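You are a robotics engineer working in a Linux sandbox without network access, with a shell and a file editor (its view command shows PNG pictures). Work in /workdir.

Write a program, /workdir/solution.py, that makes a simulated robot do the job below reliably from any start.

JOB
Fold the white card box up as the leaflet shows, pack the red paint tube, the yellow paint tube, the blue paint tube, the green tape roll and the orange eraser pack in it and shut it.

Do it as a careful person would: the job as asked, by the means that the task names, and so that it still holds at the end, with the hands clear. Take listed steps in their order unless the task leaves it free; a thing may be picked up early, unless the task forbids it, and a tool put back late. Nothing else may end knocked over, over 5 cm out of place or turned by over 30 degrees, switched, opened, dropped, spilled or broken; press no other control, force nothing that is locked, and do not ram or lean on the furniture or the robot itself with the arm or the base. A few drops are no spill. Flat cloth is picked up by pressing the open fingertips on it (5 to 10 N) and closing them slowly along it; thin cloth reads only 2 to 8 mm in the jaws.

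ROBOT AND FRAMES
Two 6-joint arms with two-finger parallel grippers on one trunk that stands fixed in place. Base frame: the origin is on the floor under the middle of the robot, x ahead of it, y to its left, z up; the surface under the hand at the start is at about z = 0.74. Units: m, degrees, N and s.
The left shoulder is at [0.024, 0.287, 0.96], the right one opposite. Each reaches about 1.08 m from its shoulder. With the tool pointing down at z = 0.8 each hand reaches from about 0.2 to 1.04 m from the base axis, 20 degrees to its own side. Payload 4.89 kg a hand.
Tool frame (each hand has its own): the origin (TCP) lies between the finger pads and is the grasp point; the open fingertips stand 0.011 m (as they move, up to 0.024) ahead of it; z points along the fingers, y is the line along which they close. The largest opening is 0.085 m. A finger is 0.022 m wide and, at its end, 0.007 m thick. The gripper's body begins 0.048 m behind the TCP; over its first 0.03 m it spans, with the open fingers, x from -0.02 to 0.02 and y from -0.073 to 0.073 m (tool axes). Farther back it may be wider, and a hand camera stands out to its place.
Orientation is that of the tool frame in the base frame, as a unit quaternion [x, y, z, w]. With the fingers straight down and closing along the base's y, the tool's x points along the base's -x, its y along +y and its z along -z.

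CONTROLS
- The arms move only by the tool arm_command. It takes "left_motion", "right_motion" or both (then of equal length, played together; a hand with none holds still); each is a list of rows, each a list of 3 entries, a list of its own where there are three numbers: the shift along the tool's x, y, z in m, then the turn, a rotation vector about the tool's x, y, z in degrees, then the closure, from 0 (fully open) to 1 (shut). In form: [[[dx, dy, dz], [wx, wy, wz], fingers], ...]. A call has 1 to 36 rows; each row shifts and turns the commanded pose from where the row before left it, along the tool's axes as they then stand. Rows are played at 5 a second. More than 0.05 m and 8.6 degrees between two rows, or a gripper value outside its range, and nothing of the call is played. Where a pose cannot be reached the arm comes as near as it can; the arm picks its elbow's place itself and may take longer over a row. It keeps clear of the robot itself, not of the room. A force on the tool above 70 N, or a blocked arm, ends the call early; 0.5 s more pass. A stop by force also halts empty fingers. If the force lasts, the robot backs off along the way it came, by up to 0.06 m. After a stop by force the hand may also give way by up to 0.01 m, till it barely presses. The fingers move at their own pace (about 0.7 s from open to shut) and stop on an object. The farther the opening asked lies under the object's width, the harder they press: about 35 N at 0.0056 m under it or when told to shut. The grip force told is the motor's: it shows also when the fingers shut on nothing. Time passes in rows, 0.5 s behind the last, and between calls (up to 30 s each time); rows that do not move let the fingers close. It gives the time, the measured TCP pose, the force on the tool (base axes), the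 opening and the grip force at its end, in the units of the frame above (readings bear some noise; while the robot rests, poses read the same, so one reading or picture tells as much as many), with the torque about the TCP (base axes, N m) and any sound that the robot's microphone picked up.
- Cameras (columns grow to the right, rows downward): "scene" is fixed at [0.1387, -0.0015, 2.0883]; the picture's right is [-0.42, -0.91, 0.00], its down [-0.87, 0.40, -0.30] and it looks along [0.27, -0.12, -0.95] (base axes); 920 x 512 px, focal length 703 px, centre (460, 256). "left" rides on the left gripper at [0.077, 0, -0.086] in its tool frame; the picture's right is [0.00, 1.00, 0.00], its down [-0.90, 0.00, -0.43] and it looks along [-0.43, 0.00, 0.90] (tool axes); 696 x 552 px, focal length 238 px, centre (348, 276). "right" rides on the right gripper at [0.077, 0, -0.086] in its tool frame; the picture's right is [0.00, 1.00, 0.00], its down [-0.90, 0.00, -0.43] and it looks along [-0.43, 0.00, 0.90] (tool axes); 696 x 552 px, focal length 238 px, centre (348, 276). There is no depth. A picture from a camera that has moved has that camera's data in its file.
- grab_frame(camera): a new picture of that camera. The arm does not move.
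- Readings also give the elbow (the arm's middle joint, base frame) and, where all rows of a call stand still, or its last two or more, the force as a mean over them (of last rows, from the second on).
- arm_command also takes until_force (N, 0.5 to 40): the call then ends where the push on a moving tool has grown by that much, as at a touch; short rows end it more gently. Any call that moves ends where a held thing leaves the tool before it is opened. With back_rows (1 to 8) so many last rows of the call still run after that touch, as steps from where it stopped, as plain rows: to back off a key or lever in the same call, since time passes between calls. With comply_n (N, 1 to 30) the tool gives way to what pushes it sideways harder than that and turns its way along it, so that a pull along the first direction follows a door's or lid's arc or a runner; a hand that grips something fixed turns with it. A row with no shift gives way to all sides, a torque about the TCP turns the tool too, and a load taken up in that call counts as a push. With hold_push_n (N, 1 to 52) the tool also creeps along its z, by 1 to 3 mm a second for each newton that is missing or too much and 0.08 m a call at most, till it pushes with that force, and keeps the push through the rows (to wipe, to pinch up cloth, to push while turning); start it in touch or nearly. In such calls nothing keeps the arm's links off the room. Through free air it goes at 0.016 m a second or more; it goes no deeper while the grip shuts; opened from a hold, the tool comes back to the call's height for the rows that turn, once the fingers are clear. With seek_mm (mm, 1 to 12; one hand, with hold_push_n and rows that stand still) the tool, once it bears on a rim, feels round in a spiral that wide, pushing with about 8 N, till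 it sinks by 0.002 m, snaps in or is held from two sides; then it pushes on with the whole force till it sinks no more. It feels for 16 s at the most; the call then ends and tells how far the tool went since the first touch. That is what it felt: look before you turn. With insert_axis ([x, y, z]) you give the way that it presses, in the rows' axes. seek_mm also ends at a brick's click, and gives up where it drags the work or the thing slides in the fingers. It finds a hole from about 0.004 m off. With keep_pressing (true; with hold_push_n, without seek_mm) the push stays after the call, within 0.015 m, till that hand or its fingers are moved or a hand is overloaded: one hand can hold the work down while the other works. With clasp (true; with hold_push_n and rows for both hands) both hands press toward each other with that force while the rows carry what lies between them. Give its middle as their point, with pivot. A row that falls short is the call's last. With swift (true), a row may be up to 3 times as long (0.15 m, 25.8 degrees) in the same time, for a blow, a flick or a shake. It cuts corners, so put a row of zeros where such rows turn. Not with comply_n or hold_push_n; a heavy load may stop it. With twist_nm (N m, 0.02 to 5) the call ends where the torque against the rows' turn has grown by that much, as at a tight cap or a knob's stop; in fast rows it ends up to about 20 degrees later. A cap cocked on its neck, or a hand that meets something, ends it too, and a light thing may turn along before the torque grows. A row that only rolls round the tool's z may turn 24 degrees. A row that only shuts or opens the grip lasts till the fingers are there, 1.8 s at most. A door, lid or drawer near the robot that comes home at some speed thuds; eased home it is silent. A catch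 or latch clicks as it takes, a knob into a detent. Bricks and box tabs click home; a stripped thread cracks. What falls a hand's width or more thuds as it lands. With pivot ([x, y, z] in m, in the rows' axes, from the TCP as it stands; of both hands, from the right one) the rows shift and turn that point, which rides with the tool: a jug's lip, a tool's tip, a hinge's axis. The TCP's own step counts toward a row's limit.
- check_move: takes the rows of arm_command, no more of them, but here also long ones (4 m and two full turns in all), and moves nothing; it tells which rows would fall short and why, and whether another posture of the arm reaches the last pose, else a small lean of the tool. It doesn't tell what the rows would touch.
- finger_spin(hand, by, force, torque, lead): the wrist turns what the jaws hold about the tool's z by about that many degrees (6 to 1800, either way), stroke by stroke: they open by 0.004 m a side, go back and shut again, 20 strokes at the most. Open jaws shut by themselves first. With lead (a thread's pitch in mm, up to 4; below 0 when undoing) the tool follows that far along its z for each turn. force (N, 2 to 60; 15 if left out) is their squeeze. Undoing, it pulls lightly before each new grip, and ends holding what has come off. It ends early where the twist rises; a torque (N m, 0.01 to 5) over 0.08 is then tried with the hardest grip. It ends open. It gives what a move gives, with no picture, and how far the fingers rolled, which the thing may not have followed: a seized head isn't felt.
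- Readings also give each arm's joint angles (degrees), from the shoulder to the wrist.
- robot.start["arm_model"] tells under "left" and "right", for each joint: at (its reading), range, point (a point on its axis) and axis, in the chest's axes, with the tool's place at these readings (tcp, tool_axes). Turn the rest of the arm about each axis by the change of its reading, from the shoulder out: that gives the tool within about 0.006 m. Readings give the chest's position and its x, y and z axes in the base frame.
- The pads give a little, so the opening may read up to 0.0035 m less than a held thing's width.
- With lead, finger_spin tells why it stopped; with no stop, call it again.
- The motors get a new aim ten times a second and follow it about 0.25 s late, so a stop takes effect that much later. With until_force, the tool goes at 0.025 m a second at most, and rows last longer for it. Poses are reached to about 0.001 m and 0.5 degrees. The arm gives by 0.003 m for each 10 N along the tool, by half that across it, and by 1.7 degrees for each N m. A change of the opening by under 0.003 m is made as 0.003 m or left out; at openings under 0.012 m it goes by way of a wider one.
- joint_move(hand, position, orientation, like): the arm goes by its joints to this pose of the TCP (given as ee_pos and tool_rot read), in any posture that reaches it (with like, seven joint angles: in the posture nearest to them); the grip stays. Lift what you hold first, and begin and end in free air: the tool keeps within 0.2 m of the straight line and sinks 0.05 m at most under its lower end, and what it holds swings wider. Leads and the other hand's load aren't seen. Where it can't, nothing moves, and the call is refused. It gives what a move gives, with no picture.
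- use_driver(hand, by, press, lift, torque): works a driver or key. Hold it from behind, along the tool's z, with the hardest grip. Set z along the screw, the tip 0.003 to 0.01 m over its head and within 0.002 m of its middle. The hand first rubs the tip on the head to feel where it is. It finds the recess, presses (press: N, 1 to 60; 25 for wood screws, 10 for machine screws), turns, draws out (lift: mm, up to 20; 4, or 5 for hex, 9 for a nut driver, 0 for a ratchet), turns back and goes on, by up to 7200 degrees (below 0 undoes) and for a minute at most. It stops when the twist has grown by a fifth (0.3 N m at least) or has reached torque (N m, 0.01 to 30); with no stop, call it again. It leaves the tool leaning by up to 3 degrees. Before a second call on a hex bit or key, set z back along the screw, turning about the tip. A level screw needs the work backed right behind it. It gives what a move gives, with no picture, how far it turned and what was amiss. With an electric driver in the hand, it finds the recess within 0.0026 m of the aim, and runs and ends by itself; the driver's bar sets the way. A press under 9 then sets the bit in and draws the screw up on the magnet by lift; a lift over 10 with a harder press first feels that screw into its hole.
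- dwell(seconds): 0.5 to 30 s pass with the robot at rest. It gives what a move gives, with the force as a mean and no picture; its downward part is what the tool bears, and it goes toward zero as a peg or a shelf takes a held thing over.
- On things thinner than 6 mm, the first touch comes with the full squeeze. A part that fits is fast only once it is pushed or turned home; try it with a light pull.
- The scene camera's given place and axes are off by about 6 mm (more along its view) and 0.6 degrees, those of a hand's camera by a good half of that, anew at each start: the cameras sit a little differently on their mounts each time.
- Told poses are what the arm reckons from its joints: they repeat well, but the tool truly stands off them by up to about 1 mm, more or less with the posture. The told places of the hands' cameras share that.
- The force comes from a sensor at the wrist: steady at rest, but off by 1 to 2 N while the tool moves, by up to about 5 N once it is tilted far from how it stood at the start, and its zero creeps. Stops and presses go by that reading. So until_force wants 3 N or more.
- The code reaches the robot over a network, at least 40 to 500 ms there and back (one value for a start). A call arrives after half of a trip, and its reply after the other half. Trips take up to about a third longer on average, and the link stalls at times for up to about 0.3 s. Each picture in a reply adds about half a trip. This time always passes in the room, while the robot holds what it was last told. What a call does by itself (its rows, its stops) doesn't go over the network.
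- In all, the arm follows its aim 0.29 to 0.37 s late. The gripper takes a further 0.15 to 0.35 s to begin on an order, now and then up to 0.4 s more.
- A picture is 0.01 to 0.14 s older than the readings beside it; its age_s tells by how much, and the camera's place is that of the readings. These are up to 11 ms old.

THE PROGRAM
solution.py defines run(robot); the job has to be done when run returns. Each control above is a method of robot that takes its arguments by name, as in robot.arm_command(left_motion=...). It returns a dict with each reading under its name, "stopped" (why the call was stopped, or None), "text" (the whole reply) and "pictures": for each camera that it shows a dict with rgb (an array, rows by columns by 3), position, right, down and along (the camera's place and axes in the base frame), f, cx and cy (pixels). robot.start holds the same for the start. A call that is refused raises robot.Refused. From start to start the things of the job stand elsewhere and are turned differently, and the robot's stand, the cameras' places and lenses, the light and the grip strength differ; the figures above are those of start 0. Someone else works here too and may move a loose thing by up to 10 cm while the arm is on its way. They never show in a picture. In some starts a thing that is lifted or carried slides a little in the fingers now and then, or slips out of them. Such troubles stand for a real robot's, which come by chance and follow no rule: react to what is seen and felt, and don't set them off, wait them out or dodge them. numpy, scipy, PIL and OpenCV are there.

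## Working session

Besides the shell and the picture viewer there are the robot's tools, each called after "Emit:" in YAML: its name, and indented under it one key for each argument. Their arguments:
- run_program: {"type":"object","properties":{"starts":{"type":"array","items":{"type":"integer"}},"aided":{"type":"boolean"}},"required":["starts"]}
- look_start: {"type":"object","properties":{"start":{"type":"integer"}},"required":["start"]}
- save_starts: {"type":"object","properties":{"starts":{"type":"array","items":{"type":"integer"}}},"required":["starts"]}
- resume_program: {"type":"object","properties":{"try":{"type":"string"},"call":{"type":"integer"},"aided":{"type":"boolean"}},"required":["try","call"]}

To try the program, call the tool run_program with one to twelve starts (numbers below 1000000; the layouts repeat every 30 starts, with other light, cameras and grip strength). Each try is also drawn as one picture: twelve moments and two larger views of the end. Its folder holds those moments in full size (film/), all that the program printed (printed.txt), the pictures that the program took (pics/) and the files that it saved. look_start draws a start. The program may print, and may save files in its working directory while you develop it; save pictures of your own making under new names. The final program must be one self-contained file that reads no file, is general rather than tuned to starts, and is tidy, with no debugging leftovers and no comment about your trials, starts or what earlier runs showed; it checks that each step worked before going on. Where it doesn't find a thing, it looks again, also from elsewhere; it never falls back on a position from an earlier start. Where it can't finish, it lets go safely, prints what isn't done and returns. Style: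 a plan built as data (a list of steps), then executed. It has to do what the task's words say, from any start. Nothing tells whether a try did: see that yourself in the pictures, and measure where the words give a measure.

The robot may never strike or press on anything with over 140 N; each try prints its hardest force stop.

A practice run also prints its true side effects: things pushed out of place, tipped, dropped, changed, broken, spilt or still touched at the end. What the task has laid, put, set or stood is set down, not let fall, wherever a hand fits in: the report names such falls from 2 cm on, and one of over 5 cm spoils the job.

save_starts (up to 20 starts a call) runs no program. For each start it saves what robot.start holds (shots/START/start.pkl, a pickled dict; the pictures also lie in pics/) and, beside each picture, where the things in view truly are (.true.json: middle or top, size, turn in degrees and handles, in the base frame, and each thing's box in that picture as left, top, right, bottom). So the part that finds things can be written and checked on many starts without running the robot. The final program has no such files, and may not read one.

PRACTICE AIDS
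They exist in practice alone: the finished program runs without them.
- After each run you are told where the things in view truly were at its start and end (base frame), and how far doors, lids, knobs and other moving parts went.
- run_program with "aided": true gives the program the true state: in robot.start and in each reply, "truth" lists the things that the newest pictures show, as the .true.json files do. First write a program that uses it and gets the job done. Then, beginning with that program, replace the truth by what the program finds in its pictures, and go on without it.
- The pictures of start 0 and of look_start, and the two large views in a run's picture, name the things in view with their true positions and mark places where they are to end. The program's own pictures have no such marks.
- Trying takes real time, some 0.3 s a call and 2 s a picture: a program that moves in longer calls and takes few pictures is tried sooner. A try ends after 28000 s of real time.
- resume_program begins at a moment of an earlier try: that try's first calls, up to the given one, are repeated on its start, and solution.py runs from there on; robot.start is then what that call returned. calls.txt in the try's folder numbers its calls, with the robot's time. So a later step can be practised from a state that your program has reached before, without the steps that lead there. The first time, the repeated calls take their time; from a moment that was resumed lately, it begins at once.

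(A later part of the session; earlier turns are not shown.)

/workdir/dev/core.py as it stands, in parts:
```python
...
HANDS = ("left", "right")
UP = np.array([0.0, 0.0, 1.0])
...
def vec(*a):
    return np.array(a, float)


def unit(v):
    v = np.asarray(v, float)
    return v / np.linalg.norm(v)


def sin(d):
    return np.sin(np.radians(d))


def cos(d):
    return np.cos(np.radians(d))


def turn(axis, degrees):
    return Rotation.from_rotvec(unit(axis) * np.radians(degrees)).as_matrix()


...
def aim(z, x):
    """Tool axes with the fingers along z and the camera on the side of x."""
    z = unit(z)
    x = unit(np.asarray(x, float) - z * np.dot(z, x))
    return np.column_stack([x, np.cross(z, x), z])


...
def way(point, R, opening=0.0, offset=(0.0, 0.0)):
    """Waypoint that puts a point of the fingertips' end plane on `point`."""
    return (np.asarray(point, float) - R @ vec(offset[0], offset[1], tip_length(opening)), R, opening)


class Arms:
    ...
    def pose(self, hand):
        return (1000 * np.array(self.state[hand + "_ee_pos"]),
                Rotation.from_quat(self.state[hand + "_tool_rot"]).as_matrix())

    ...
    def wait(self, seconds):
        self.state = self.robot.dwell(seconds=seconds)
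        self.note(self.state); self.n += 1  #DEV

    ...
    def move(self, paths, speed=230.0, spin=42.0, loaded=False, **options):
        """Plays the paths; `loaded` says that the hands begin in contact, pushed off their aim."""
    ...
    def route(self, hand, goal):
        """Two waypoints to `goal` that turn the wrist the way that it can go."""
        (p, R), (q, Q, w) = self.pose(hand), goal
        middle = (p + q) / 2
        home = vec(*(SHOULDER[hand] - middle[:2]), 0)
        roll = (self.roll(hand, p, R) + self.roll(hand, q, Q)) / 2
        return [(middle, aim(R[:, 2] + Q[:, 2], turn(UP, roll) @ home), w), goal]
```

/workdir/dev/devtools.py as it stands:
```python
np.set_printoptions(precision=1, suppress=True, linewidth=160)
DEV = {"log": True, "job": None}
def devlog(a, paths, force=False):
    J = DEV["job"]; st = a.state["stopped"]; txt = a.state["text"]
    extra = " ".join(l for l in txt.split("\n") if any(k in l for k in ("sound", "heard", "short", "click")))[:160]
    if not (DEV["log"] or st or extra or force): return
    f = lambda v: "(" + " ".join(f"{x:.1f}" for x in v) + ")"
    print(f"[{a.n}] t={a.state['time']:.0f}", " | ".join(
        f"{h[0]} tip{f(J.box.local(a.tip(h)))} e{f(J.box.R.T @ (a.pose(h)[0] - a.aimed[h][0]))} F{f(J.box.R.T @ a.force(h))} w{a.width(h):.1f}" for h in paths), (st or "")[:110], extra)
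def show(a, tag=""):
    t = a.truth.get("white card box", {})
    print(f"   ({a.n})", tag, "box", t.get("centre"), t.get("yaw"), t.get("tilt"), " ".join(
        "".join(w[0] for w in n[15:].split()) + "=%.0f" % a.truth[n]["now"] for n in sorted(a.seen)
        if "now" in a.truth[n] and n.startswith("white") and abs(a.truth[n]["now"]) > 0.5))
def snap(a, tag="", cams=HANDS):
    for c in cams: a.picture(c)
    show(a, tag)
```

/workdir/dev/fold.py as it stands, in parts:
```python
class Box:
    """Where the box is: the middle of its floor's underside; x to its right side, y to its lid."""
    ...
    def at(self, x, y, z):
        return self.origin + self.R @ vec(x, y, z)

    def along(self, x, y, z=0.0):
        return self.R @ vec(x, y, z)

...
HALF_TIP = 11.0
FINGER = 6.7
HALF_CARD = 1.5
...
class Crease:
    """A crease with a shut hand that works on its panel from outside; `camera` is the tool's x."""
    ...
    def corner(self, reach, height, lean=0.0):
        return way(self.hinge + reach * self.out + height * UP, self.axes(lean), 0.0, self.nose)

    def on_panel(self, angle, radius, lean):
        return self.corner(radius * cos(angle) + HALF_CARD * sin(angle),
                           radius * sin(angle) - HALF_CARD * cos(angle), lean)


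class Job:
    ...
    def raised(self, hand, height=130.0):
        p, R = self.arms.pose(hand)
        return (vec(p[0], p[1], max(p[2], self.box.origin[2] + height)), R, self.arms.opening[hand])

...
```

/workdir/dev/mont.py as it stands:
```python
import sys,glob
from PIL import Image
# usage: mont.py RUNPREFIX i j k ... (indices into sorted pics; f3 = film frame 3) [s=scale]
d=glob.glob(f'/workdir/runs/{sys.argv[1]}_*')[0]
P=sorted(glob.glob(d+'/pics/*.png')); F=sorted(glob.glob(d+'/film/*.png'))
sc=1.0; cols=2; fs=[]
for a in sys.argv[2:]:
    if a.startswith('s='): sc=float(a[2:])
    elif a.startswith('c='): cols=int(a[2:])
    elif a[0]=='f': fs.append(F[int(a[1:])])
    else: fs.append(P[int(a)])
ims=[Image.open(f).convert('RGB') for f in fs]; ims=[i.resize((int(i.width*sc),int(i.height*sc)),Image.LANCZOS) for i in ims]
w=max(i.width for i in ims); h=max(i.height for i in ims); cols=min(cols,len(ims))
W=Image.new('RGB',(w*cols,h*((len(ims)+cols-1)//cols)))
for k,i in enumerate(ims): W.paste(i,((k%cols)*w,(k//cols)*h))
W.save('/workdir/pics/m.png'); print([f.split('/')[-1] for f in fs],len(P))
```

Emit:
resume_program:
  try: "031_start8"
  call: 171
  aided: true

```text
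start 8: the program ran to its end; ended at 379 s after 37 calls; force stops 0; side effects: none; picture: runs/032_start8/film.png
truly, at the start (base frame, m): white card box middle [0.532, -0.016, 0.741], turned -93.0 degrees; red paint tube middle [0.536, 0.268, 0.75], turned 150.0 degrees; white card box inside top [0.533, -0.016, 0.743], turned -93.0 degrees; yellow paint tube middle [0.399, 0.303, 0.75], turned -117.0 degrees; blue paint tube middle [0.766, 0.25, 0.75], turned 175.0 degrees; green tape roll middle [0.626, -0.249, 0.749], turned -163.0 degrees; orange eraser pack middle [0.704, -0.205, 0.749], turned 163.0 degrees; brass post bar middle [0.642, 0.412, 0.778], turned -90.0 degrees; leather washer middle [0.585, 0.412, 0.758], turned 90.0 degrees; white card box right lid wing middle [0.707, -0.134, 0.741], turned to 0.0 degrees (shut 90.0, open 0.0); white card box right back ear middle [0.617, -0.14, 0.741], turned to 0.0 degrees (shut 90.0, open 0.0); leather washer middle [0.535, 0.412, 0.758], turned 90.0 degrees; fittings board middle [0.545, 0.412, 0.749], turned -90.0 degrees; white card box left back ear middle [0.629, 0.098, 0.741], turned to 0.0 degrees (shut 90.0, open 0.0); brass thumb nut middle [0.485, 0.412, 0.754], turned 90.0 degrees; white card box left side middle [0.538, 0.103, 0.741], turned to 0.0 degrees (shut 90.0, open 0.0)
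truly, at the end (base frame, m): white card box middle [0.394, -0.03, 0.741], turned -148.0 degrees; red paint tube middle [0.536, 0.268, 0.75], turned 150.0 degrees; white card box inside top [0.395, -0.032, 0.743], turned -148.0 degrees; yellow paint tube middle [0.399, 0.303, 0.75], turned -117.0 degrees; blue paint tube middle [0.766, 0.25, 0.75], turned 175.0 degrees; green tape roll middle [0.626, -0.249, 0.749], turned -163.0 degrees; orange eraser pack middle [0.704, -0.205, 0.749], turned 163.0 degrees; white card box lid flap middle [0.426, -0.081, 0.917], turned to -7.7 degrees (shut 90.0, open 0.0); white card box lid middle [0.436, -0.099, 0.838], turned to 55.6 degrees (shut 90.0, open 0.0); white card box left lid wing middle [0.504, -0.037, 0.836], turned to 95.7 degrees (shut 90.0, open 0.0); white card box wall top middle [0.359, 0.026, 0.787], turned to 85.1 degrees (shut 90.0, open 0.0); white card box right lid wing middle [0.35, -0.132, 0.836], turned to 95.5 degrees (shut 90.0, open 0.0); white card box front wall middle [0.358, 0.029, 0.764], turned to 89.4 degrees (shut 90.0, open 0.0); white card box inner wall middle [0.361, 0.023, 0.765], turned to 94.0 degrees (shut 90.0, open 0.0); white card box left side middle [0.476, 0.02, 0.764], turned to 90.5 degrees (shut 90.0, open 0.0); white card box left back ear middle [0.489, -0.05, 0.764], turned to 88.8 degrees (shut 90.0, open 0.0)
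truly, parts that move: white card box right lid wing turns from 90 (shut) to 0 (open) degrees: 0 at the start, 0 to 96.2 on the way, 95.5 at the end; white card box right back ear turns from 90 (shut) to 0 (open) degrees: 0 at the start, 0 to 95.3 on the way, 95.3 at the end; white card box left back ear turns from 90 (shut) to 0 (open) degrees: 0 at the start, 0 to 94.2 on the way, 88.8 at the end; white card box left side turns from 90 (shut) to 0 (open) degrees: 0 at the start, 0 to 90.5 on the way, 90.5 at the end; white card box lid turns from 90 (shut) to 0 (open) degrees: 0 at the start, 0 to 93.7 on the way, 55.6 at the end; white card box left lid wing turns from 90 (shut) to 0 (open) degrees: 96.5 at the start, 95.7 to 96.5 on the way, 95.7 at the end; white card box back wall turns from 90 (shut) to 0 (open) degrees: -0 at the start, -0.1 to 90.7 on the way, 86.7 at the end; white card box lid flap turns from 90 (shut) to 0 (open) degrees: 0 at the start, -54.1 to 100.7 on the way, -7.7 at the end
x [0.418, 0.0, 0.741] -113.0 0 fw=90 iw=94 llw=96 ls=90 l=73 lf=-51 rlw=96 rs=91 wt=85
[7] t=345 r tip(20.5 -60.4 82.5) e(0.6 2.3 6.4) F(4.4 8.4 14.0) w0.0  
   (8) (24, 97) box [0.418, 0.0, 0.742] -113.0 0 fw=89 iw=94 llw=96 ls=90 l=78 lf=-54 rlw=96 rs=91 wt=85
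[9] t=346 r tip(19.9 -63.2 66.2) e(-0.3 -1.0 0.2) F(1.5 -1.1 1.6) w0.0  
   (10) (19, 103) box [0.414, -0.023, 0.741] -134.0 0 bw=90 fw=89 iw=94 ls=90 l=82 lf=-23 rlw=96 rs=91 wt=85
[11] t=347 r tip(19.8 -63.4 61.1) e(-0.3 0.4 0.8) F(1.4 1.2 2.7) w0.0  
   (12) (15, 101) box [0.414, -0.023, 0.741] -134.0 0 bw=90 fw=89 iw=94 ls=90 l=84 lf=-30 rlw=96 rs=91 wt=85
[13] t=348 r tip(20.0 -64.2 58.9) e(-0.1 0.6 1.0) F(0.5 1.1 2.7) w0.0  
   (14) (13, 99) box [0.414, -0.023, 0.741] -134.0 0 bw=90 fw=89 iw=94 ls=90 l=85 lf=-33 rlw=96 rs=91 wt=85
   (16) tucked box [0.414, -0.023, 0.741] -134.0 0 fw=89 iw=94 ls=90 l=85 lf=-33 rfe=90 rlw=96 rs=91 wt=85
[17] t=350 r tip(19.9 -75.3 59.2) e(-0.1 -0.5 0.6) F(1.1 0.6 1.2) w0.0  
   (18) released box [0.397, -0.031, 0.742] -145.0 0 fw=89 iw=94 llw=96 l=85 lf=-29 rfe=90 rlw=96 rs=91 wt=85
[19] t=352 r tip(20.5 -44.8 109.5) e(0.4 0.2 -0.5) F(0.5 -0.1 0.3) w0.0  
   (21) above box [0.39, -0.023, 0.741] -147.0 0 bw=83 fw=89 iw=94 llw=96 ls=90 l=66 lf=-6 rlw=96 wt=85
[22] t=354 r tip(20.0 -44.6 69.8) e(-0.0 0.3 -0.2) F(0.5 -0.4 1.4) w0.0  
   (23) 70 box [0.392, -0.026, 0.741] -148.0 0 bw=86 fw=89 iw=94 lbe=90 llw=96 ls=90 l=82 lf=-10 wt=85
[24] t=355 r tip(19.8 -44.6 58.4) e(-0.2 0.3 0.4) F(0.6 -0.3 2.8) w0.0  
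   (25) 58 box [0.393, -0.027, 0.741] -148.0 0 bw=87 fw=89 iw=94 lbe=90 llw=96 ls=90 l=87 lf=-25 wt=85
[26] t=356 r tip(19.6 -44.5 50.8) e(-0.4 0.4 0.8) F(0.1 0.0 4.3) w0.0  
   (27) 50 box [0.393, -0.027, 0.741] -148.0 0 bw=87 fw=89 iw=94 lbe=89 llw=96 ls=90 l=91 lf=-38 wt=85
[28] t=358 r tip(20.0 -44.6 45.9) e(-0.0 0.3 1.9) F(1.3 -1.2 7.9) w0.0  
   (29) 44 box [0.393, -0.028, 0.741] -148.0 0 bw=87 fw=89 iw=94 lbe=89 llw=96 ls=90 l=94 lf=-46 wt=85
[31] t=366 r tip(20.4 -44.2 59.9) e(0.4 0.6 -0.1) F(0.8 0.1 0.1) w0.0  
   (32) up box [0.394, -0.032, 0.741] -149.0 0 bw=87 fw=89 iw=94 lbe=89 llw=96 ls=90 l=87 lf=-15 wt=85
[33] t=368 l tip(-42.2 -57.8 195.0) e(0.8 0.3 -5.3) F(0.3 0.1 0.3) w0.0 | r tip(20.5 -44.5 195.9) e(0.1 -0.3 -0.1) F(0.4 -0.2 -0.7) w0.0  
   (35) clear box [0.394, -0.03, 0.741] -148.0 0 fw=89 iw=94 lbe=89 llw=96 ls=90 l=56 lf=-8 rlw=96 wt=85
   (37) end box [0.394, -0.03, 0.741] -148.0 0 fw=89 iw=94 lbe=89 llw=96 ls=90 l=56 lf=-8 rlw=96 wt=85
```

```bash
cd /workdir; head -12 runs/032_start8/printed.txt; python3 dev/mont.py 032 0 1 2 3 s=0.8 c=2
```

```text
[ 23.3  -0.2 124.4]
[1] t=341 r tip(19.5 -55.2 123.5) e(-0.6 2.7 3.7) F(0.8 9.1 6.6) w0.0  
   (2) on flap box [0.434, 0.016, 0.741] -96.0 0 fw=89 iw=94 lbe=94 llw=96 ls=90 l=64 lf=11 rlw=96 rs=91 wt=85
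[3] t=342 r tip(19.3 -57.9 112.6) e(-0.6 4.1 7.6) F(2.1 12.1 14.7) w0.0  
   (4) (34, 72) box [0.434, 0.016, 0.742] -96.0 0 fw=89 iw=94 lbe=90 ls=90 l=72 lf=-42 rlw=96 rs=91 wt=85
[5] t=344 r tip(20.1 -62.8 91.0) e(-0.0 0.4 1.1) F(2.0 3.2 3.6) w0.0  
   (6) (29, 85) box [0.418, 0.0, 0.741] -113.0 0 fw=90 iw=94 llw=96 ls=90 l=73 lf=-51 rlw=96 rs=91 wt=85
[7] t=345 r tip(20.5 -60.4 82.5) e(0.6 2.3 6.4) F(4.4 8.4 14.0) w0.0  
   (8) (24, 97) box [0.418, 0.0, 0.742] -113.0 0 fw=89 iw=94 llw=96 ls=90 l=78 lf=-54 rlw=96 rs=91 wt=85
[9] t=346 r tip(19.9 -63.2 66.2) e(-0.3 -1.0 0.2) F(1.5 -1.1 1.6) w0.0  
   (10) (19, 103) box [0.414, -0.023, 0.741] -134.0 0 bw=90 fw=89 iw=94 ls=90 l=82 lf=-23 rlw=96 rs=91 wt=85
[11] t=347 r tip(19.8 -63.4 61.1) e(-0.3 0.4 0.8) F(1.4 1.2 2.7) w0.0  
['215_right.png', '217_right.png', '219_left.png', '221_left.png'] 21
```

View /workdir/pics/m.png

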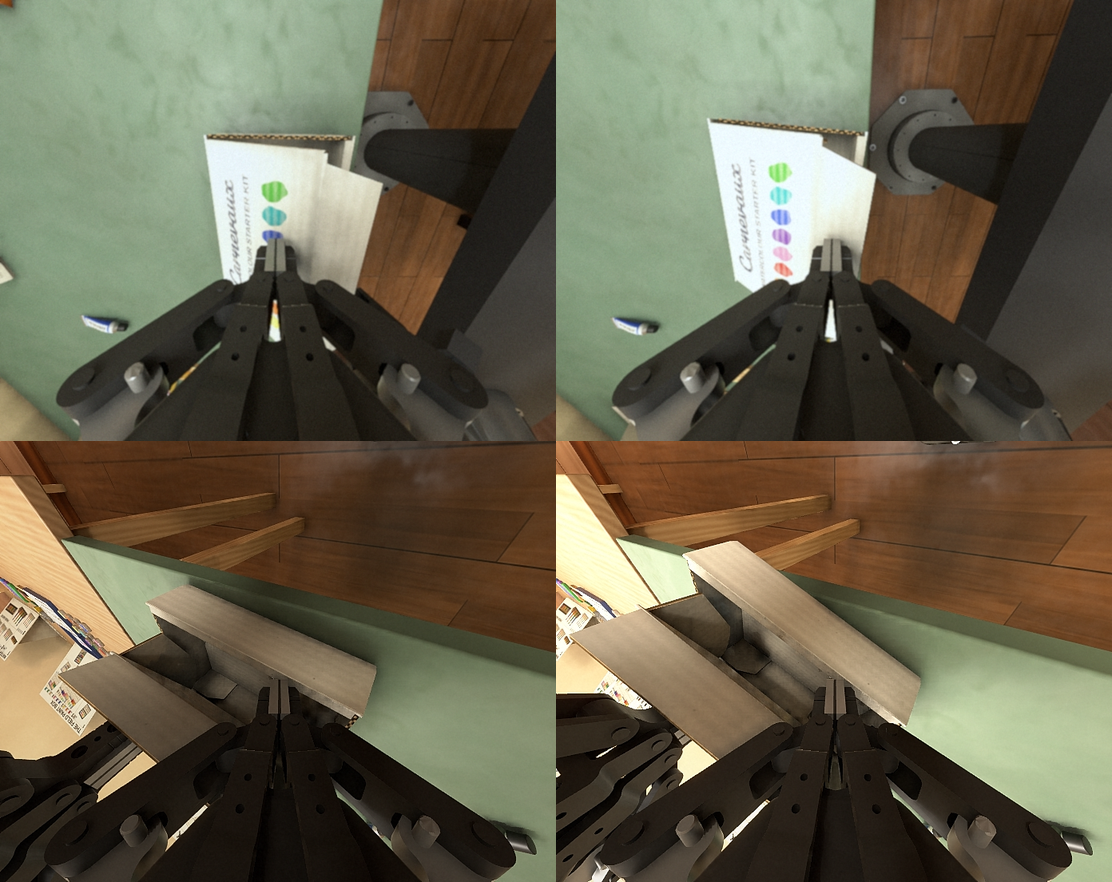

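```bash
cd /workdir/dev
cat > e6.py <<'EOF'
def touch(point,R,toward):
    return way(point,R,0,np.sign(np.round(R.T@toward,3))[:2]*(HALF_TIP,FINGER))
def run(robot):
    J=Job(robot); arms=a=J.arms
    box=J.box=Box([442,22,740.],-91)
    a.opening={'left':0.0,'right':0.0}; hand='right'
    DEV['log']=False
    def on_flap(g,phi,r,lean,gap=0):
        H=vec(69-128.2*cos(g),46.3+128.2*sin(g)); d=vec(-cos(g-phi),sin(g-phi)); n=vec(d[1],-d[0])
        P=H+r*d+(HALF_CARD+gap)*n
        R=turn(box.along(1,0),lean)@aim(-UP,box.along(1,0))
        return touch(box.at(20,*P),R,box.along(0,cos(lean),sin(lean)))
    p,R=a.pose('left')
    away=unit(box.along(-1,0.8)); RA=aim(-sin(35)*away-cos(35)*UP,-away)
    stop=lambda y,z,x=-30: touch(box.at(x,y,z),RA,box.along(0,-1))
    a.move({'left':[(p+8*UP,R,0),(p+8*UP+box.along(-40,-30),R,0),(p+60*UP+box.along(-110,-30),R,0),stop(60,110,-160),stop(100,90,-60),stop(85,32)]})
    snap(a,'behind',('right','left'))
    DEV['log']=True
    a.move({'left':[stop(71.5,32)]},speed=30)
    a.move({hand:[on_flap(38,58,-6,0),on_flap(38,58,20,0)]},speed=40); snap(a,'on flap',('right',))
    for g,phi,r,lean in ((34,72,22,5),(29,85,22,10),(24,97,22,15),(19,103,20,20),(15,101,17,20),(13,99,15,20)):
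        a.move({hand:[on_flap(g,phi,r,lean)]},speed=30,loaded=True); snap(a,(g,phi),('right',))
    a.move({hand:[on_flap(13,99,15,20,10)]},speed=30,loaded=True); snap(a,'released',('right',))
    DEV['log']=False
    a.move({hand:[way(box.at(20,-75,110),aim(-UP,box.along(1,0))),way(box.at(20,-45,110),aim(-UP,box.along(1,0)))]})
    snap(a,'above')
    for z in (58,44):
        a.move({hand:[way(box.at(20,-45,z),aim(-UP,box.along(1,0)))]},speed=30,loaded=True); snap(a,z,('left',))
    a.wait(6)
    a.move({hand:[way(box.at(20,-45,60),aim(-UP,box.along(1,0)))]},speed=20,loaded=True); snap(a,'up',('left',))
    a.move({'left':[stop(90,32)]},speed=30)
    a.move({h:[J.raised(h,220)] for h in HANDS},loaded=True); snap(a,'clear')
    a.wait(10); snap(a,'end',('scene','left'))
EOF
cat core.py devtools.py fold.py e6.py > ../solution.py
```

```text
(no output)
```

Emit:
resume_program:
  try: "031_start8"
  call: 171
  aided: true

```text
start 8: the program ran to its end; ended at 388 s after 37 calls; force stops 0; side effects: none; picture: runs/033_start8/film.png
truly, at the start (base frame, m): white card box middle [0.532, -0.016, 0.741], turned -93.0 degrees; red paint tube middle [0.536, 0.268, 0.75], turned 150.0 degrees; white card box inside top [0.533, -0.016, 0.743], turned -93.0 degrees; yellow paint tube middle [0.399, 0.303, 0.75], turned -117.0 degrees; blue paint tube middle [0.766, 0.25, 0.75], turned 175.0 degrees; green tape roll middle [0.626, -0.249, 0.749], turned -163.0 degrees; orange eraser pack middle [0.704, -0.205, 0.749], turned 163.0 degrees; brass post bar middle [0.642, 0.412, 0.778], turned -90.0 degrees; leather washer middle [0.585, 0.412, 0.758], turned 90.0 degrees; white card box right lid wing middle [0.707, -0.134, 0.741], turned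 to 0.0 degrees (shut 90.0, open 0.0); white card box right back ear middle [0.617, -0.14, 0.741], turned to 0.0 degrees (shut 90.0, open 0.0); leather washer middle [0.535, 0.412, 0.758], turned 90.0 degrees; fittings board middle [0.545, 0.412, 0.749], turned -90.0 degrees; white card box left back ear middle [0.629, 0.098, 0.741], turned to 0.0 degrees (shut 90.0, open 0.0); brass thumb nut middle [0.485, 0.412, 0.754], turned 90.0 degrees; white card box left side middle [0.538, 0.103, 0.741], turned to 0.0 degrees (shut 90.0, open 0.0)
truly, at the end (base frame, m): white card box middle [0.595, 0.172, 0.749], turned 142.0 degrees; red paint tube middle [0.536, 0.268, 0.75], turned 150.0 degrees; white card box inside top [0.594, 0.17, 0.751], turned 142.0 degrees; yellow paint tube middle [0.399, 0.303, 0.75], turned -117.0 degrees; blue paint tube middle [0.766, 0.25, 0.75], turned 175.0 degrees; green tape roll middle [0.626, -0.249, 0.749], turned -163.0 degrees; orange eraser pack middle [0.704, -0.205, 0.749], turned 163.0 degrees; white card box lid flap middle [0.476, 0.017, 0.87], turned to 58.1 degrees (shut 90.0, open 0.0); white card box left lid wing middle [0.583, -0.001, 0.821], turned to 77.8 degrees (shut 90.0, open 0.0); white card box lid middle [0.501, 0.05, 0.808], turned to 16.2 degrees (shut 90.0, open 0.0); white card box right lid wing middle [0.436, 0.113, 0.822], turned to 96.0 degrees (shut 90.0, open 0.0); white card box left back ear middle [0.611, 0.076, 0.764], turned to 93.5 degrees (shut 90.0, open 0.0); white card box back wall middle [0.541, 0.102, 0.752], turned to 34.6 degrees (shut 90.0, open 0.0); white card box right back ear middle [0.499, 0.163, 0.764], turned to 94.6 degrees (shut 90.0, open 0.0); white card box left side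 middle [0.67, 0.111, 0.772], turned to 90.5 degrees (shut 90.0, open 0.0); white card box wall top middle [0.632, 0.22, 0.802], turned to 84.8 degrees (shut 90.0, open 0.0)
truly, parts that move: white card box right lid wing turns from 90 (shut) to 0 (open) degrees: 0 at the start, 0 to 96.1 on the way, 96 at the end; white card box right back ear turns from 90 (shut) to 0 (open) degrees: 0 at the start, 0 to 95 on the way, 94.6 at the end; white card box left back ear turns from 90 (shut) to 0 (open) degrees: 0 at the start, 0 to 93.6 on the way, 93.5 at the end; white card box left side turns from 90 (shut) to 0 (open) degrees: 0 at the start, 0 to 90.5 on the way, 90.5 at the end; white card box lid flap turns from 90 (shut) to 0 (open) degrees: 58.1 at the start, 58 to 72.5 on the way, 58.1 at the end; white card box wall top turns from 90 (shut) to 0 (open) degrees: 84.8 at the start, 84.8 to 84.8 on the way, 84.8 at the end; white card box lid turns from 90 (shut) to 0 (open) degrees: 42.2 at the start, 16.2 to 42.2 on the way, 16.2 at the end; white card box inner wall turns from 90 (shut) to 0 (open) degrees: 94.2 at the start, 94.2 to 94.2 on the way, 94.2 at the end
[1] t=340 l tip(-89.9 -88.6 60.0) e(-57.5 -201.1 34.3) F(0.7 0.0 0.2) w0.0  left hand out of reach, approached as far as the arm can: row 4 (row 4: the arm would meet the robot's body; short by 0.034 m and 0.0 degrees)
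   (3) behind box [0.383, 0.031, 0.741] -108.0 0 bw=77 fw=89 iw=94 ls=90 l=30 lf=58 rbe=95 rlw=96 wt=85
[4] t=348 l tip(-32.8 82.6 25.8) e(0.1 0.2 0.2) F(-1.6 -0.3 0.4) w0.0  
[5] t=350 r tip(19.1 -57.1 120.2) e(-1.0 1.0 0.4) F(1.2 0.2 0.5) w0.0  
   (6) on flap box [0.51, 0.139, 0.741] 172.0 0 bw=50 iw=94 lbe=94 ls=90 l=21 lf=58 rbe=95 rlw=96 wt=85
[7] t=351 r tip(19.5 -61.4 105.6) e(-0.6 0.9 0.6) F(0.5 -0.1 0.2) w0.0  
   (8) (34, 72) box [0.523, 0.148, 0.741] 164.0 0 bw=42 iw=94 lbe=94 ls=90 l=20 lf=58 rbe=95 rlw=96 wt=85
[9] t=353 r tip(19.3 -62.7 89.9) e(-0.7 0.6 -0.0) F(0.8 -0.9 0.1) w0.0  
   (10) (29, 85) box [0.533, 0.151, 0.741] 159.0 0 bw=38 iw=94 lbe=94 ls=90 l=18 lf=58 rbe=95 rlw=96 wt=85
[11] t=354 r tip(19.7 -62.0 76.3) e(-0.4 0.4 0.2) F(0.7 0.1 0.2) w0.0  
   (12) (24, 97) box [0.536, 0.152, 0.741] 157.0 0 bw=37 iw=94 lbe=94 ls=90 l=18 lf=58 rbe=95 rlw=96 wt=85
[13] t=356 r tip(19.5 -61.8 66.1) e(-0.7 0.2 0.0) F(0.6 -0.3 0.1) w0.0  
   (14) (19, 103) box [0.536, 0.152, 0.741] 157.0 0 bw=37 iw=94 lbe=94 ls=90 l=18 lf=58 rbe=95 rlw=96 wt=85
[15] t=357 r tip(19.1 -63.4 59.9) e(-1.0 0.3 -0.5) F(1.0 -0.3 -0.1) w0.0  
   (16) (15, 101) box [0.536, 0.152, 0.741] 157.0 0 bw=37 iw=94 lbe=94 ls=90 l=18 lf=58 rbe=95 rlw=96 wt=85
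[17] t=358 r tip(19.9 -64.4 58.0) e(-0.2 0.3 -0.0) F(0.4 -0.2 0.2) w0.0  
   (18) (13, 99) box [0.536, 0.152, 0.741] 157.0 0 bw=37 iw=94 lbe=94 ls=90 l=18 lf=58 rbe=95 rlw=96 wt=85
[19] t=359 r tip(19.9 -74.4 58.6) e(-0.3 0.3 -0.1) F(0.7 -0.4 -0.4) w0.0  
   (20) released box [0.536, 0.152, 0.741] 157.0 0 bw=37 iw=94 lbe=94 ls=90 l=18 lf=58 rbe=95 rlw=96 wt=85
   (23) above box [0.537, 0.152, 0.741] 157.0 0 bw=37 iw=94 llw=78 ls=90 l=18 lf=58 rbe=95 rlw=96 wt=85
   (25) 58 box [0.581, 0.163, 0.763] 144.0 19 bw=35 iw=94 llw=78 ls=90 l=20 lf=72 rbe=95 rlw=96 rs=91
   (27) 44 box [0.59, 0.167, 0.769] 143.0 24 bw=34 iw=94 llw=78 ls=90 l=20 lf=72 rbe=95 rlw=96 rs=91
   (30) up box [0.59, 0.167, 0.769] 143.0 24 bw=34 iw=94 llw=78 ls=90 l=19 lf=62 rbe=95 rlw=96 rs=91
   (34) clear box [0.595, 0.172, 0.749] 142.0 6 bw=35 lbe=94 llw=78 ls=90 l=16 lf=58 rbe=95 rlw=96 wt=85
   (37) end box [0.595, 0.172, 0.749] 142.0 6 bw=35 lbe=94 llw=78 ls=90 l=16 lf=58 rbe=95 rlw=96 wt=85
```

```bash
cd /workdir; head -14 runs/033_start8/printed.txt
```

```text
[1] t=340 l tip(-89.9 -88.6 60.0) e(-57.5 -201.1 34.3) F(0.7 0.0 0.2) w0.0  left hand out of reach, approached as far as the arm can: row 4 (row 4: the arm would meet the robot's body; short by 0.034 m and 0.0 degrees)
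   (3) behind box [0.383, 0.031, 0.741] -108.0 0 bw=77 fw=89 iw=94 ls=90 l=30 lf=58 rbe=95 rlw=96 wt=85
[4] t=348 l tip(-32.8 82.6 25.8) e(0.1 0.2 0.2) F(-1.6 -0.3 0.4) w0.0  
[5] t=350 r tip(19.1 -57.1 120.2) e(-1.0 1.0 0.4) F(1.2 0.2 0.5) w0.0  
   (6) on flap box [0.51, 0.139, 0.741] 172.0 0 bw=50 iw=94 lbe=94 ls=90 l=21 lf=58 rbe=95 rlw=96 wt=85
[7] t=351 r tip(19.5 -61.4 105.6) e(-0.6 0.9 0.6) F(0.5 -0.1 0.2) w0.0  
   (8) (34, 72) box [0.523, 0.148, 0.741] 164.0 0 bw=42 iw=94 lbe=94 ls=90 l=20 lf=58 rbe=95 rlw=96 wt=85
[9] t=353 r tip(19.3 -62.7 89.9) e(-0.7 0.6 -0.0) F(0.8 -0.9 0.1) w0.0  
   (10) (29, 85) box [0.533, 0.151, 0.741] 159.0 0 bw=38 iw=94 lbe=94 ls=90 l=18 lf=58 rbe=95 rlw=96 wt=85
[11] t=354 r tip(19.7 -62.0 76.3) e(-0.4 0.4 0.2) F(0.7 0.1 0.2) w0.0  
   (12) (24, 97) box [0.536, 0.152, 0.741] 157.0 0 bw=37 iw=94 lbe=94 ls=90 l=18 lf=58 rbe=95 rlw=96 wt=85
[13] t=356 r tip(19.5 -61.8 66.1) e(-0.7 0.2 0.0) F(0.6 -0.3 0.1) w0.0  
   (14) (19, 103) box [0.536, 0.152, 0.741] 157.0 0 bw=37 iw=94 lbe=94 ls=90 l=18 lf=58 rbe=95 rlw=96 wt=85
[15] t=357 r tip(19.1 -63.4 59.9) e(-1.0 0.3 -0.5) F(1.0 -0.3 -0.1) w0.0  
```

```bash
cd /workdir/dev; sed -n 152,156p ../runs/031_start8/calls.txt
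cat > e6.py <<'EOF'
def touch(point,R,toward):
    return way(point,R,0,np.sign(np.round(R.T@toward,3))[:2]*(HALF_TIP,FINGER))
def run(robot):
    J=Job(robot); arms=a=J.arms
    box=J.box=Box([440.5,21,740.],-91)
    a.opening={'left':0.0,'right':0.0}; hand='right'
    DEV['log']=False; X=0
    def flap(theta,w,d=0):
        T=turn(box.along(1,0),theta); up=box.along(0,cos(62),sin(62))
        R=T@aim(-up,box.along(1,0))
        return way(box.at(X,69,1.5)+T@(box.along(0,173)+(16+d)*up),R,w)
    away=box.along(-1,0); R=aim(-sin(35)*away-cos(35)*UP, -away)
    top=lambda z,x=-88: touch(box.at(x,-67,48.3+z),R,-UP)
    a.move({h:[J.raised(h)] for h in HANDS},loaded=True)
    a.move({'left':a.route('left',top(70))+[top(8)],'right':a.route('right',flap(0,25,70))})
    a.move({'left':[top(-11)]},speed=30); devlog(a,['left'],True)
    a.move({hand:[flap(0,25)]+[flap(0,0)]*5})
    snap(a,'pinch flap',('left',))
    a.move({hand:[flap(t,0) for t in np.linspace(0,75,16)[1:]]},speed=100,loaded=True); a.wait(2); show(a,75)
    a.move({hand:[flap(t,0) for t in np.linspace(75,30,8)[1:]]},speed=100,loaded=True)
    a.move({hand:[flap(30,25)]*4+[flap(30,25,50)]},loaded=True); show(a,'let go')
    cr = Crease(box.at(X,69, HALF_CARD), box.along(0,1), box.along(1,0))
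    def carry(t,lean=35,gap=0):
        e=max(t,90-lean)
        return cr.corner(174*cos(t)-18*cos(e)+gap,174*sin(t)-18*sin(e),lean)
    a.move({hand:[cr.corner(185,160,20),carry(24,35,30),carry(24,35,8)]})
    a.move({hand:[carry(an,np.interp(an,(45,90),(35,20))) for an in range(30,91,10)]},speed=80,loaded=True); show(a,90)
    cr = Crease(box.at(X,69, 46.3), box.along(0,1), box.along(1,0))
    a.move({hand:[cr.on_panel(an,np.interp(an,(120,155),(108,118)),np.interp(an,(90,135),(20,0))) for an in (100,112,124,135,145,155)]},speed=80,loaded=True)
    snap(a,'over',('left','right'))
    away=unit(box.along(-1,0.8)); RA=aim(-sin(35)*away-cos(35)*UP,-away)
    stop=lambda y,z,x=-15: touch(box.at(x,y,z),RA,box.along(0,-1))
    a.move({'left':[top(5),top(20,-125)]},speed=60,loaded=True); show(a,'holder off')
    a.move({'left':[stop(0,70,-140),stop(90,70,-130),stop(90,32)]})
    snap(a,'behind',('right','left'))
EOF
cat core.py devtools.py fold.py e6.py > ../solution.py
```

```text
152 295.9 s arm_command
153 302.5 s dwell
154 306.5 s arm_command
155 308.8 s arm_command
156 312.5 s arm_command
```

Emit:
resume_program:
  try: "031_start8"
  call: 154
  aided: true

```text
start 8: the program ran to its end; ended at 343 s after 18 calls; force stops 0; side effects: kit box lid is still touched; picture: runs/034_start8/film.png
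truly, at the start (base frame, m): white card box middle [0.532, -0.016, 0.741], turned -93.0 degrees; red paint tube middle [0.536, 0.268, 0.75], turned 150.0 degrees; white card box inside top [0.533, -0.016, 0.743], turned -93.0 degrees; yellow paint tube middle [0.399, 0.303, 0.75], turned -117.0 degrees; blue paint tube middle [0.766, 0.25, 0.75], turned 175.0 degrees; green tape roll middle [0.626, -0.249, 0.749], turned -163.0 degrees; orange eraser pack middle [0.704, -0.205, 0.749], turned 163.0 degrees; brass post bar middle [0.642, 0.412, 0.778], turned -90.0 degrees; leather washer middle [0.585, 0.412, 0.758], turned 90.0 degrees; white card box right lid wing middle [0.707, -0.134, 0.741], turned to 0.0 degrees (shut 90.0, open 0.0); white card box right back ear middle [0.617, -0.14, 0.741], turned to 0.0 degrees (shut 90.0, open 0.0); leather washer middle [0.535, 0.412, 0.758], turned 90.0 degrees; fittings board middle [0.545, 0.412, 0.749], turned -90.0 degrees; white card box left back ear middle [0.629, 0.098, 0.741], turned to 0.0 degrees (shut 90.0, open 0.0); brass thumb nut middle [0.485, 0.412, 0.754], turned 90.0 degrees; white card box left side middle [0.538, 0.103, 0.741], turned to 0.0 degrees (shut 90.0, open 0.0)
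truly, at the end (base frame, m): red paint tube middle [0.536, 0.268, 0.75], turned 150.0 degrees; yellow paint tube middle [0.399, 0.303, 0.75], turned -117.0 degrees; blue paint tube middle [0.766, 0.25, 0.75], turned 175.0 degrees; green tape roll middle [0.626, -0.249, 0.749], turned -163.0 degrees; orange eraser pack middle [0.704, -0.205, 0.749], turned 163.0 degrees; white card box lid flap middle [0.378, 0.022, 0.832], turned to 58.1 degrees (shut 90.0, open 0.0); white card box back wall middle [0.509, 0.02, 0.764], turned to 90.7 degrees (shut 90.0, open 0.0); white card box lid middle [0.451, 0.021, 0.814], turned to 63.8 degrees (shut 90.0, open 0.0); white card box wall top middle [0.374, 0.022, 0.787], turned to 89.9 degrees (shut 90.0, open 0.0); white card box front wall middle [0.371, 0.022, 0.764], turned to 89.3 degrees (shut 90.0, open 0.0); white card box left lid wing middle [0.442, 0.111, 0.8], turned to 96.4 degrees (shut 90.0, open 0.0); white card box right lid wing middle [0.439, -0.069, 0.8], turned to 96.1 degrees (shut 90.0, open 0.0); white card box left side middle [0.441, 0.118, 0.764], turned to 90.5 degrees (shut 90.0, open 0.0); white card box right side middle [0.438, -0.075, 0.764], turned to 90.6 degrees (shut 90.0, open 0.0); leather washer middle [0.535, 0.412, 0.758], turned 90.0 degrees; fittings board middle [0.545, 0.412, 0.749], turned -90.0 degrees
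truly, parts that move: white card box right lid wing turns from 90 (shut) to 0 (open) degrees: 0 at the start, 0 to 96.2 on the way, 96.1 at the end; white card box right back ear turns from 90 (shut) to 0 (open) degrees: 0 at the start, 0 to 95.3 on the way, 95.3 at the end; white card box left back ear turns from 90 (shut) to 0 (open) degrees: 0 at the start, 0 to 94.2 on the way, 94.2 at the end; white card box left side turns from 90 (shut) to 0 (open) degrees: 0 at the start, 0 to 90.5 on the way, 90.5 at the end; white card box lid turns from 90 (shut) to 0 (open) degrees: 0 at the start, 0 to 64.1 on the way, 63.8 at the end; white card box left lid wing turns from 90 (shut) to 0 (open) degrees: 96.5 at the start, 96.4 to 96.5 on the way, 96.4 at the end; white card box back wall turns from 90 (shut) to 0 (open) degrees: -0 at the start, -0.1 to 90.7 on the way, 90.7 at the end; white card box lid flap turns from 90 (shut) to 0 (open) degrees: 0 at the start, 0 to 100.7 on the way, 58.1 at the end
[3] t=314 l tip(-80.1 -66.6 53.9) e(-1.3 0.2 10.1) F(-1.6 -2.5 31.8) w0.0  
   (5) pinch flap box [0.441, 0.022, 0.742] -91.0 0 fw=91 iw=92 lfe=90 llw=96 ls=90 lf=62 rlw=96 wt=87
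   (7) 75 box [0.441, 0.022, 0.743] -91.0 1 fw=91 iw=89 lfe=91 llw=96 ls=90 l=11 lf=59 rlw=96 wt=90
   (9) let go box [0.442, 0.022, 0.742] -91.0 0 fw=90 iw=89 lbe=94 lfe=90 ls=90 lf=58 rlw=96 wt=90
   (11) 90 box [0.442, 0.022, 0.742] -91.0 0 fw=91 iw=89 lfe=90 llw=96 ls=90 l=8 lf=58 rlw=96 wt=90
   (14) over box [0.441, 0.021, 0.742] -91.0 0 bw=91 fw=91 iw=89 llw=96 ls=90 l=64 lf=58 rlw=96 wt=90
   (15) holder off box [0.441, 0.021, 0.741] -91.0 0 bw=91 fw=89 iw=89 llw=96 ls=90 l=64 lf=58 rlw=96 wt=90
   (18) behind box [0.44, 0.021, 0.741] -91.0 0 bw=91 fw=89 iw=89 lbe=94 llw=96 l=64 lf=58 rbe=95 wt=90
```

```bash
cd /workdir/dev; cp e6.py e6_lid.py
cat > e6.py <<'EOF'
def touch(point,R,toward):
    return way(point,R,0,np.sign(np.round(R.T@toward,3))[:2]*(HALF_TIP,FINGER))
def run(robot):
    J=Job(robot); arms=a=J.arms
    box=J.box=Box([440.5,21,740.],-91)
    a.opening={'left':0.0,'right':0.0}; hand='right'
    def on_flap(g,phi,r,lean,gap=0):
        H=vec(69-128.2*cos(g),46.3+128.2*sin(g)); d=vec(-cos(g-phi),sin(g-phi)); n=vec(d[1],-d[0])
        P=H+r*d+(HALF_CARD+gap)*n
        R=turn(box.along(1,0),lean)@aim(-UP,box.along(1,0))
        return touch(box.at(0,*P),R,box.along(0,cos(lean),sin(lean)))
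    away=unit(box.along(-1,0.8)); RA=aim(-sin(35)*away-cos(35)*UP,-away)
    stop=lambda y,z,x=-15: touch(box.at(x,y,z),RA,box.along(0,-1))
    DEV['log']=False
    a.move({'left':[stop(71,32)]},speed=30)
    DEV['log']=True
    a.move({hand:[on_flap(26,58,-3,0,1),on_flap(26,58,5,0),on_flap(26,58,22,0)]},speed=40); snap(a,'on flap',('right',))
    for g,phi,r,lean in ((26,72,22,5),(25,85,22,10),(23,97,22,15),(19,103,20,20),(15,101,17,20),(13,99,15,20)):
        a.move({hand:[on_flap(g,phi,r,lean)]},speed=30,loaded=True); snap(a,(g,phi),('right',))
    a.move({hand:[on_flap(13,99,15,20,10)]},speed=30,loaded=True); snap(a,'released',('right',))
EOF
cat core.py devtools.py fold.py e6.py > ../solution.py
```

```text
(no output)
```

Emit:
resume_program:
  try: "034_start8"
  call: 172
  aided: true

```text
start 8: the program ran to its end; ended at 356 s after 17 calls; force stops 0; side effects: kit box lid is still touched; picture: runs/035_start8/film.png
truly, at the start (base frame, m): white card box middle [0.532, -0.016, 0.741], turned -93.0 degrees; red paint tube middle [0.536, 0.268, 0.75], turned 150.0 degrees; white card box inside top [0.533, -0.016, 0.743], turned -93.0 degrees; yellow paint tube middle [0.399, 0.303, 0.75], turned -117.0 degrees; blue paint tube middle [0.766, 0.25, 0.75], turned 175.0 degrees; green tape roll middle [0.626, -0.249, 0.749], turned -163.0 degrees; orange eraser pack middle [0.704, -0.205, 0.749], turned 163.0 degrees; brass post bar middle [0.642, 0.412, 0.778], turned -90.0 degrees; leather washer middle [0.585, 0.412, 0.758], turned 90.0 degrees; white card box right lid wing middle [0.707, -0.134, 0.741], turned to 0.0 degrees (shut 90.0, open 0.0); white card box right back ear middle [0.617, -0.14, 0.741], turned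 to 0.0 degrees (shut 90.0, open 0.0); leather washer middle [0.535, 0.412, 0.758], turned 90.0 degrees; fittings board middle [0.545, 0.412, 0.749], turned -90.0 degrees; white card box left back ear middle [0.629, 0.098, 0.741], turned to 0.0 degrees (shut 90.0, open 0.0); brass thumb nut middle [0.485, 0.412, 0.754], turned 90.0 degrees; white card box left side middle [0.538, 0.103, 0.741], turned to 0.0 degrees (shut 90.0, open 0.0)
truly, at the end (base frame, m): white card box middle [0.39, 0.021, 0.741], turned -91.0 degrees; red paint tube middle [0.536, 0.268, 0.75], turned 150.0 degrees; yellow paint tube middle [0.399, 0.303, 0.75], turned -117.0 degrees; blue paint tube middle [0.766, 0.25, 0.75], turned 175.0 degrees; green tape roll middle [0.626, -0.249, 0.749], turned -163.0 degrees; orange eraser pack middle [0.704, -0.205, 0.749], turned 163.0 degrees; white card box lid middle [0.395, 0.021, 0.793], turned to 83.7 degrees (shut 90.0, open 0.0); white card box wall top middle [0.324, 0.022, 0.787], turned to 89.9 degrees (shut 90.0, open 0.0); white card box lid flap middle [0.317, 0.022, 0.787], turned to 46.4 degrees (shut 90.0, open 0.0); white card box front wall middle [0.321, 0.022, 0.764], turned to 89.4 degrees (shut 90.0, open 0.0); white card box back wall middle [0.459, 0.021, 0.764], turned to 90.7 degrees (shut 90.0, open 0.0); white card box left lid wing middle [0.391, 0.112, 0.776], turned to 96.4 degrees (shut 90.0, open 0.0); white card box right lid wing middle [0.389, -0.069, 0.776], turned to 96.1 degrees (shut 90.0, open 0.0); white card box left side middle [0.391, 0.118, 0.764], turned to 90.5 degrees (shut 90.0, open 0.0); white card box right side middle [0.389, -0.075, 0.764], turned to 90.6 degrees (shut 90.0, open 0.0);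 white card box right back ear middle [0.452, -0.05, 0.764], turned to 95.3 degrees (shut 90.0, open 0.0)
truly, parts that move: white card box right lid wing turns from 90 (shut) to 0 (open) degrees: 0 at the start, 0 to 96.1 on the way, 96.1 at the end; white card box right back ear turns from 90 (shut) to 0 (open) degrees: 0 at the start, 0 to 95.3 on the way, 95.3 at the end; white card box left back ear turns from 90 (shut) to 0 (open) degrees: 0 at the start, 0 to 94.2 on the way, 94.2 at the end; white card box left side turns from 90 (shut) to 0 (open) degrees: 0 at the start, 0 to 90.5 on the way, 90.5 at the end; white card box lid turns from 90 (shut) to 0 (open) degrees: 0.1 at the start, 0 to 83.7 on the way, 83.7 at the end; white card box left lid wing turns from 90 (shut) to 0 (open) degrees: 96.5 at the start, 96.4 to 96.5 on the way, 96.4 at the end; white card box back wall turns from 90 (shut) to 0 (open) degrees: -0.1 at the start, -0.1 to 90.7 on the way, 90.7 at the end; white card box lid flap turns from 90 (shut) to 0 (open) degrees: 57.9 at the start, 46.4 to 61.6 on the way, 46.4 at the end
[2] t=347 r tip(0.1 -72.1 91.7) e(0.1 0.3 -0.4) F(0.4 0.5 0.7) w0.0  
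   (3) on flap box [0.401, 0.021, 0.742] -90.0 0 bw=91 fw=89 iw=89 lbe=94 llw=96 l=67 lf=58 rbe=95 rlw=96 wt=90
[4] t=348 r tip(0.3 -69.1 87.2) e(0.3 0.1 0.1) F(0.4 -0.4 0.7) w0.0  
   (5) (26, 72) box [0.401, 0.021, 0.741] -90.0 0 bw=91 fw=89 iw=89 lbe=94 llw=96 l=68 lf=58 rbe=95 rlw=96 wt=90
[6] t=350 r tip(-0.0 -65.8 81.7) e(0.0 0.3 0.7) F(0.0 -0.5 0.8) w0.0  
   (7) (25, 85) box [0.401, 0.021, 0.741] -90.0 0 bw=91 fw=89 iw=89 lbe=94 llw=96 l=71 lf=58 rlw=96 wt=90
[8] t=351 r tip(0.4 -63.1 74.6) e(0.4 -0.1 0.7) F(0.6 -0.9 1.2) w0.0  
   (9) (23, 97) box [0.401, 0.021, 0.741] -90.0 0 bw=91 fw=89 iw=89 lbe=94 llw=96 l=74 lf=58 rbe=95 rlw=96 wt=90
[10] t=352 r tip(0.5 -62.2 66.6) e(0.5 -0.0 0.6) F(0.2 -0.4 1.2) w0.0  
   (11) (19, 103) box [0.401, 0.021, 0.741] -90.0 0 bw=91 fw=89 iw=89 lbe=94 llw=96 ls=90 l=79 lf=58 rlw=96 wt=90
[12] t=353 r tip(0.2 -63.6 61.2) e(0.3 0.2 0.9) F(0.9 0.2 1.3) w0.0  
   (13) (15, 101) box [0.4, 0.021, 0.741] -90.0 0 bw=91 fw=89 iw=89 lbe=94 llw=96 ls=90 l=82 lf=55 rlw=96 wt=90
[14] t=354 r tip(0.0 -64.7 58.5) e(0.1 0.0 0.6) F(1.2 0.7 2.6) w0.0  
   (15) (13, 99) box [0.4, 0.022, 0.741] -90.0 0 bw=91 fw=89 iw=89 lbe=94 llw=96 l=84 lf=47 rlw=96 wt=90
[16] t=355 r tip(0.3 -74.4 58.5) e(0.3 0.3 -0.1) F(1.0 0.3 0.6) w0.0  
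   (17) released box [0.39, 0.021, 0.741] -91.0 0 bw=91 fw=89 iw=89 lbe=94 llw=96 l=84 lf=46 rlw=96 wt=90
```

```bash
cd /workdir/dev
cat > e6.py <<'EOF'
def touch(point,R,toward):
    return way(point,R,0,np.sign(np.round(R.T@toward,3))[:2]*(HALF_TIP,FINGER))
def run(robot):
    J=Job(robot); arms=a=J.arms
    box=J.box=Box([440.5,21,740.],-91)
    a.opening={'left':0.0,'right':0.0}; hand='right'
    def on_flap(g,phi,r,lean,gap=0):
        H=vec(69-128.2*cos(g),46.3+128.2*sin(g)); d=vec(-cos(g-phi),sin(g-phi)); n=vec(d[1],-d[0])
        P=H+r*d+(HALF_CARD+gap)*n
        R=turn(box.along(1,0),lean)@aim(-UP,box.along(1,0))
        return touch(box.at(0,*P),R,box.along(0,cos(lean),sin(lean)))
    DEV['log']=False
    a.move({hand:[on_flap(27,58,-3,0,1),on_flap(27,58,5,0),on_flap(27,58,23,0)]},speed=40); snap(a,'on flap',('right',))
    away=box.along(-1,0); R=aim(-sin(35)*away-cos(35)*UP, -away)
    top=lambda z,x=-88: touch(box.at(x,-67,48.3+z),R,-UP)
    away=unit(box.along(-1,0.8)); RA=aim(-sin(35)*away-cos(35)*UP,-away)
    stop=lambda y,z,x=-15: touch(box.at(x,y,z),RA,box.along(0,-1))
    a.move({'left':[top(5),top(20,-125)]},speed=60); show(a,'holder off')
    a.move({'left':[stop(0,70,-140),stop(90,70,-130),stop(90,32)]})
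    a.move({'left':[stop(71,32)]},speed=30); show(a,'behind')
    DEV['log']=True
    for g,phi,r,lean in ((26,72,22,5),(25,85,22,10),(23,97,22,15),(19,103,20,20),(15,101,17,20),(13,99,15,20)):
        a.move({hand:[on_flap(g,phi,r,lean)]},speed=30,loaded=True); snap(a,(g,phi),('right',))
    a.move({hand:[on_flap(13,99,15,20,10)]},speed=30,loaded=True); snap(a,'released',('right',))
EOF
cat core.py devtools.py fold.py e6.py > ../solution.py
```

```text
(no output)
```

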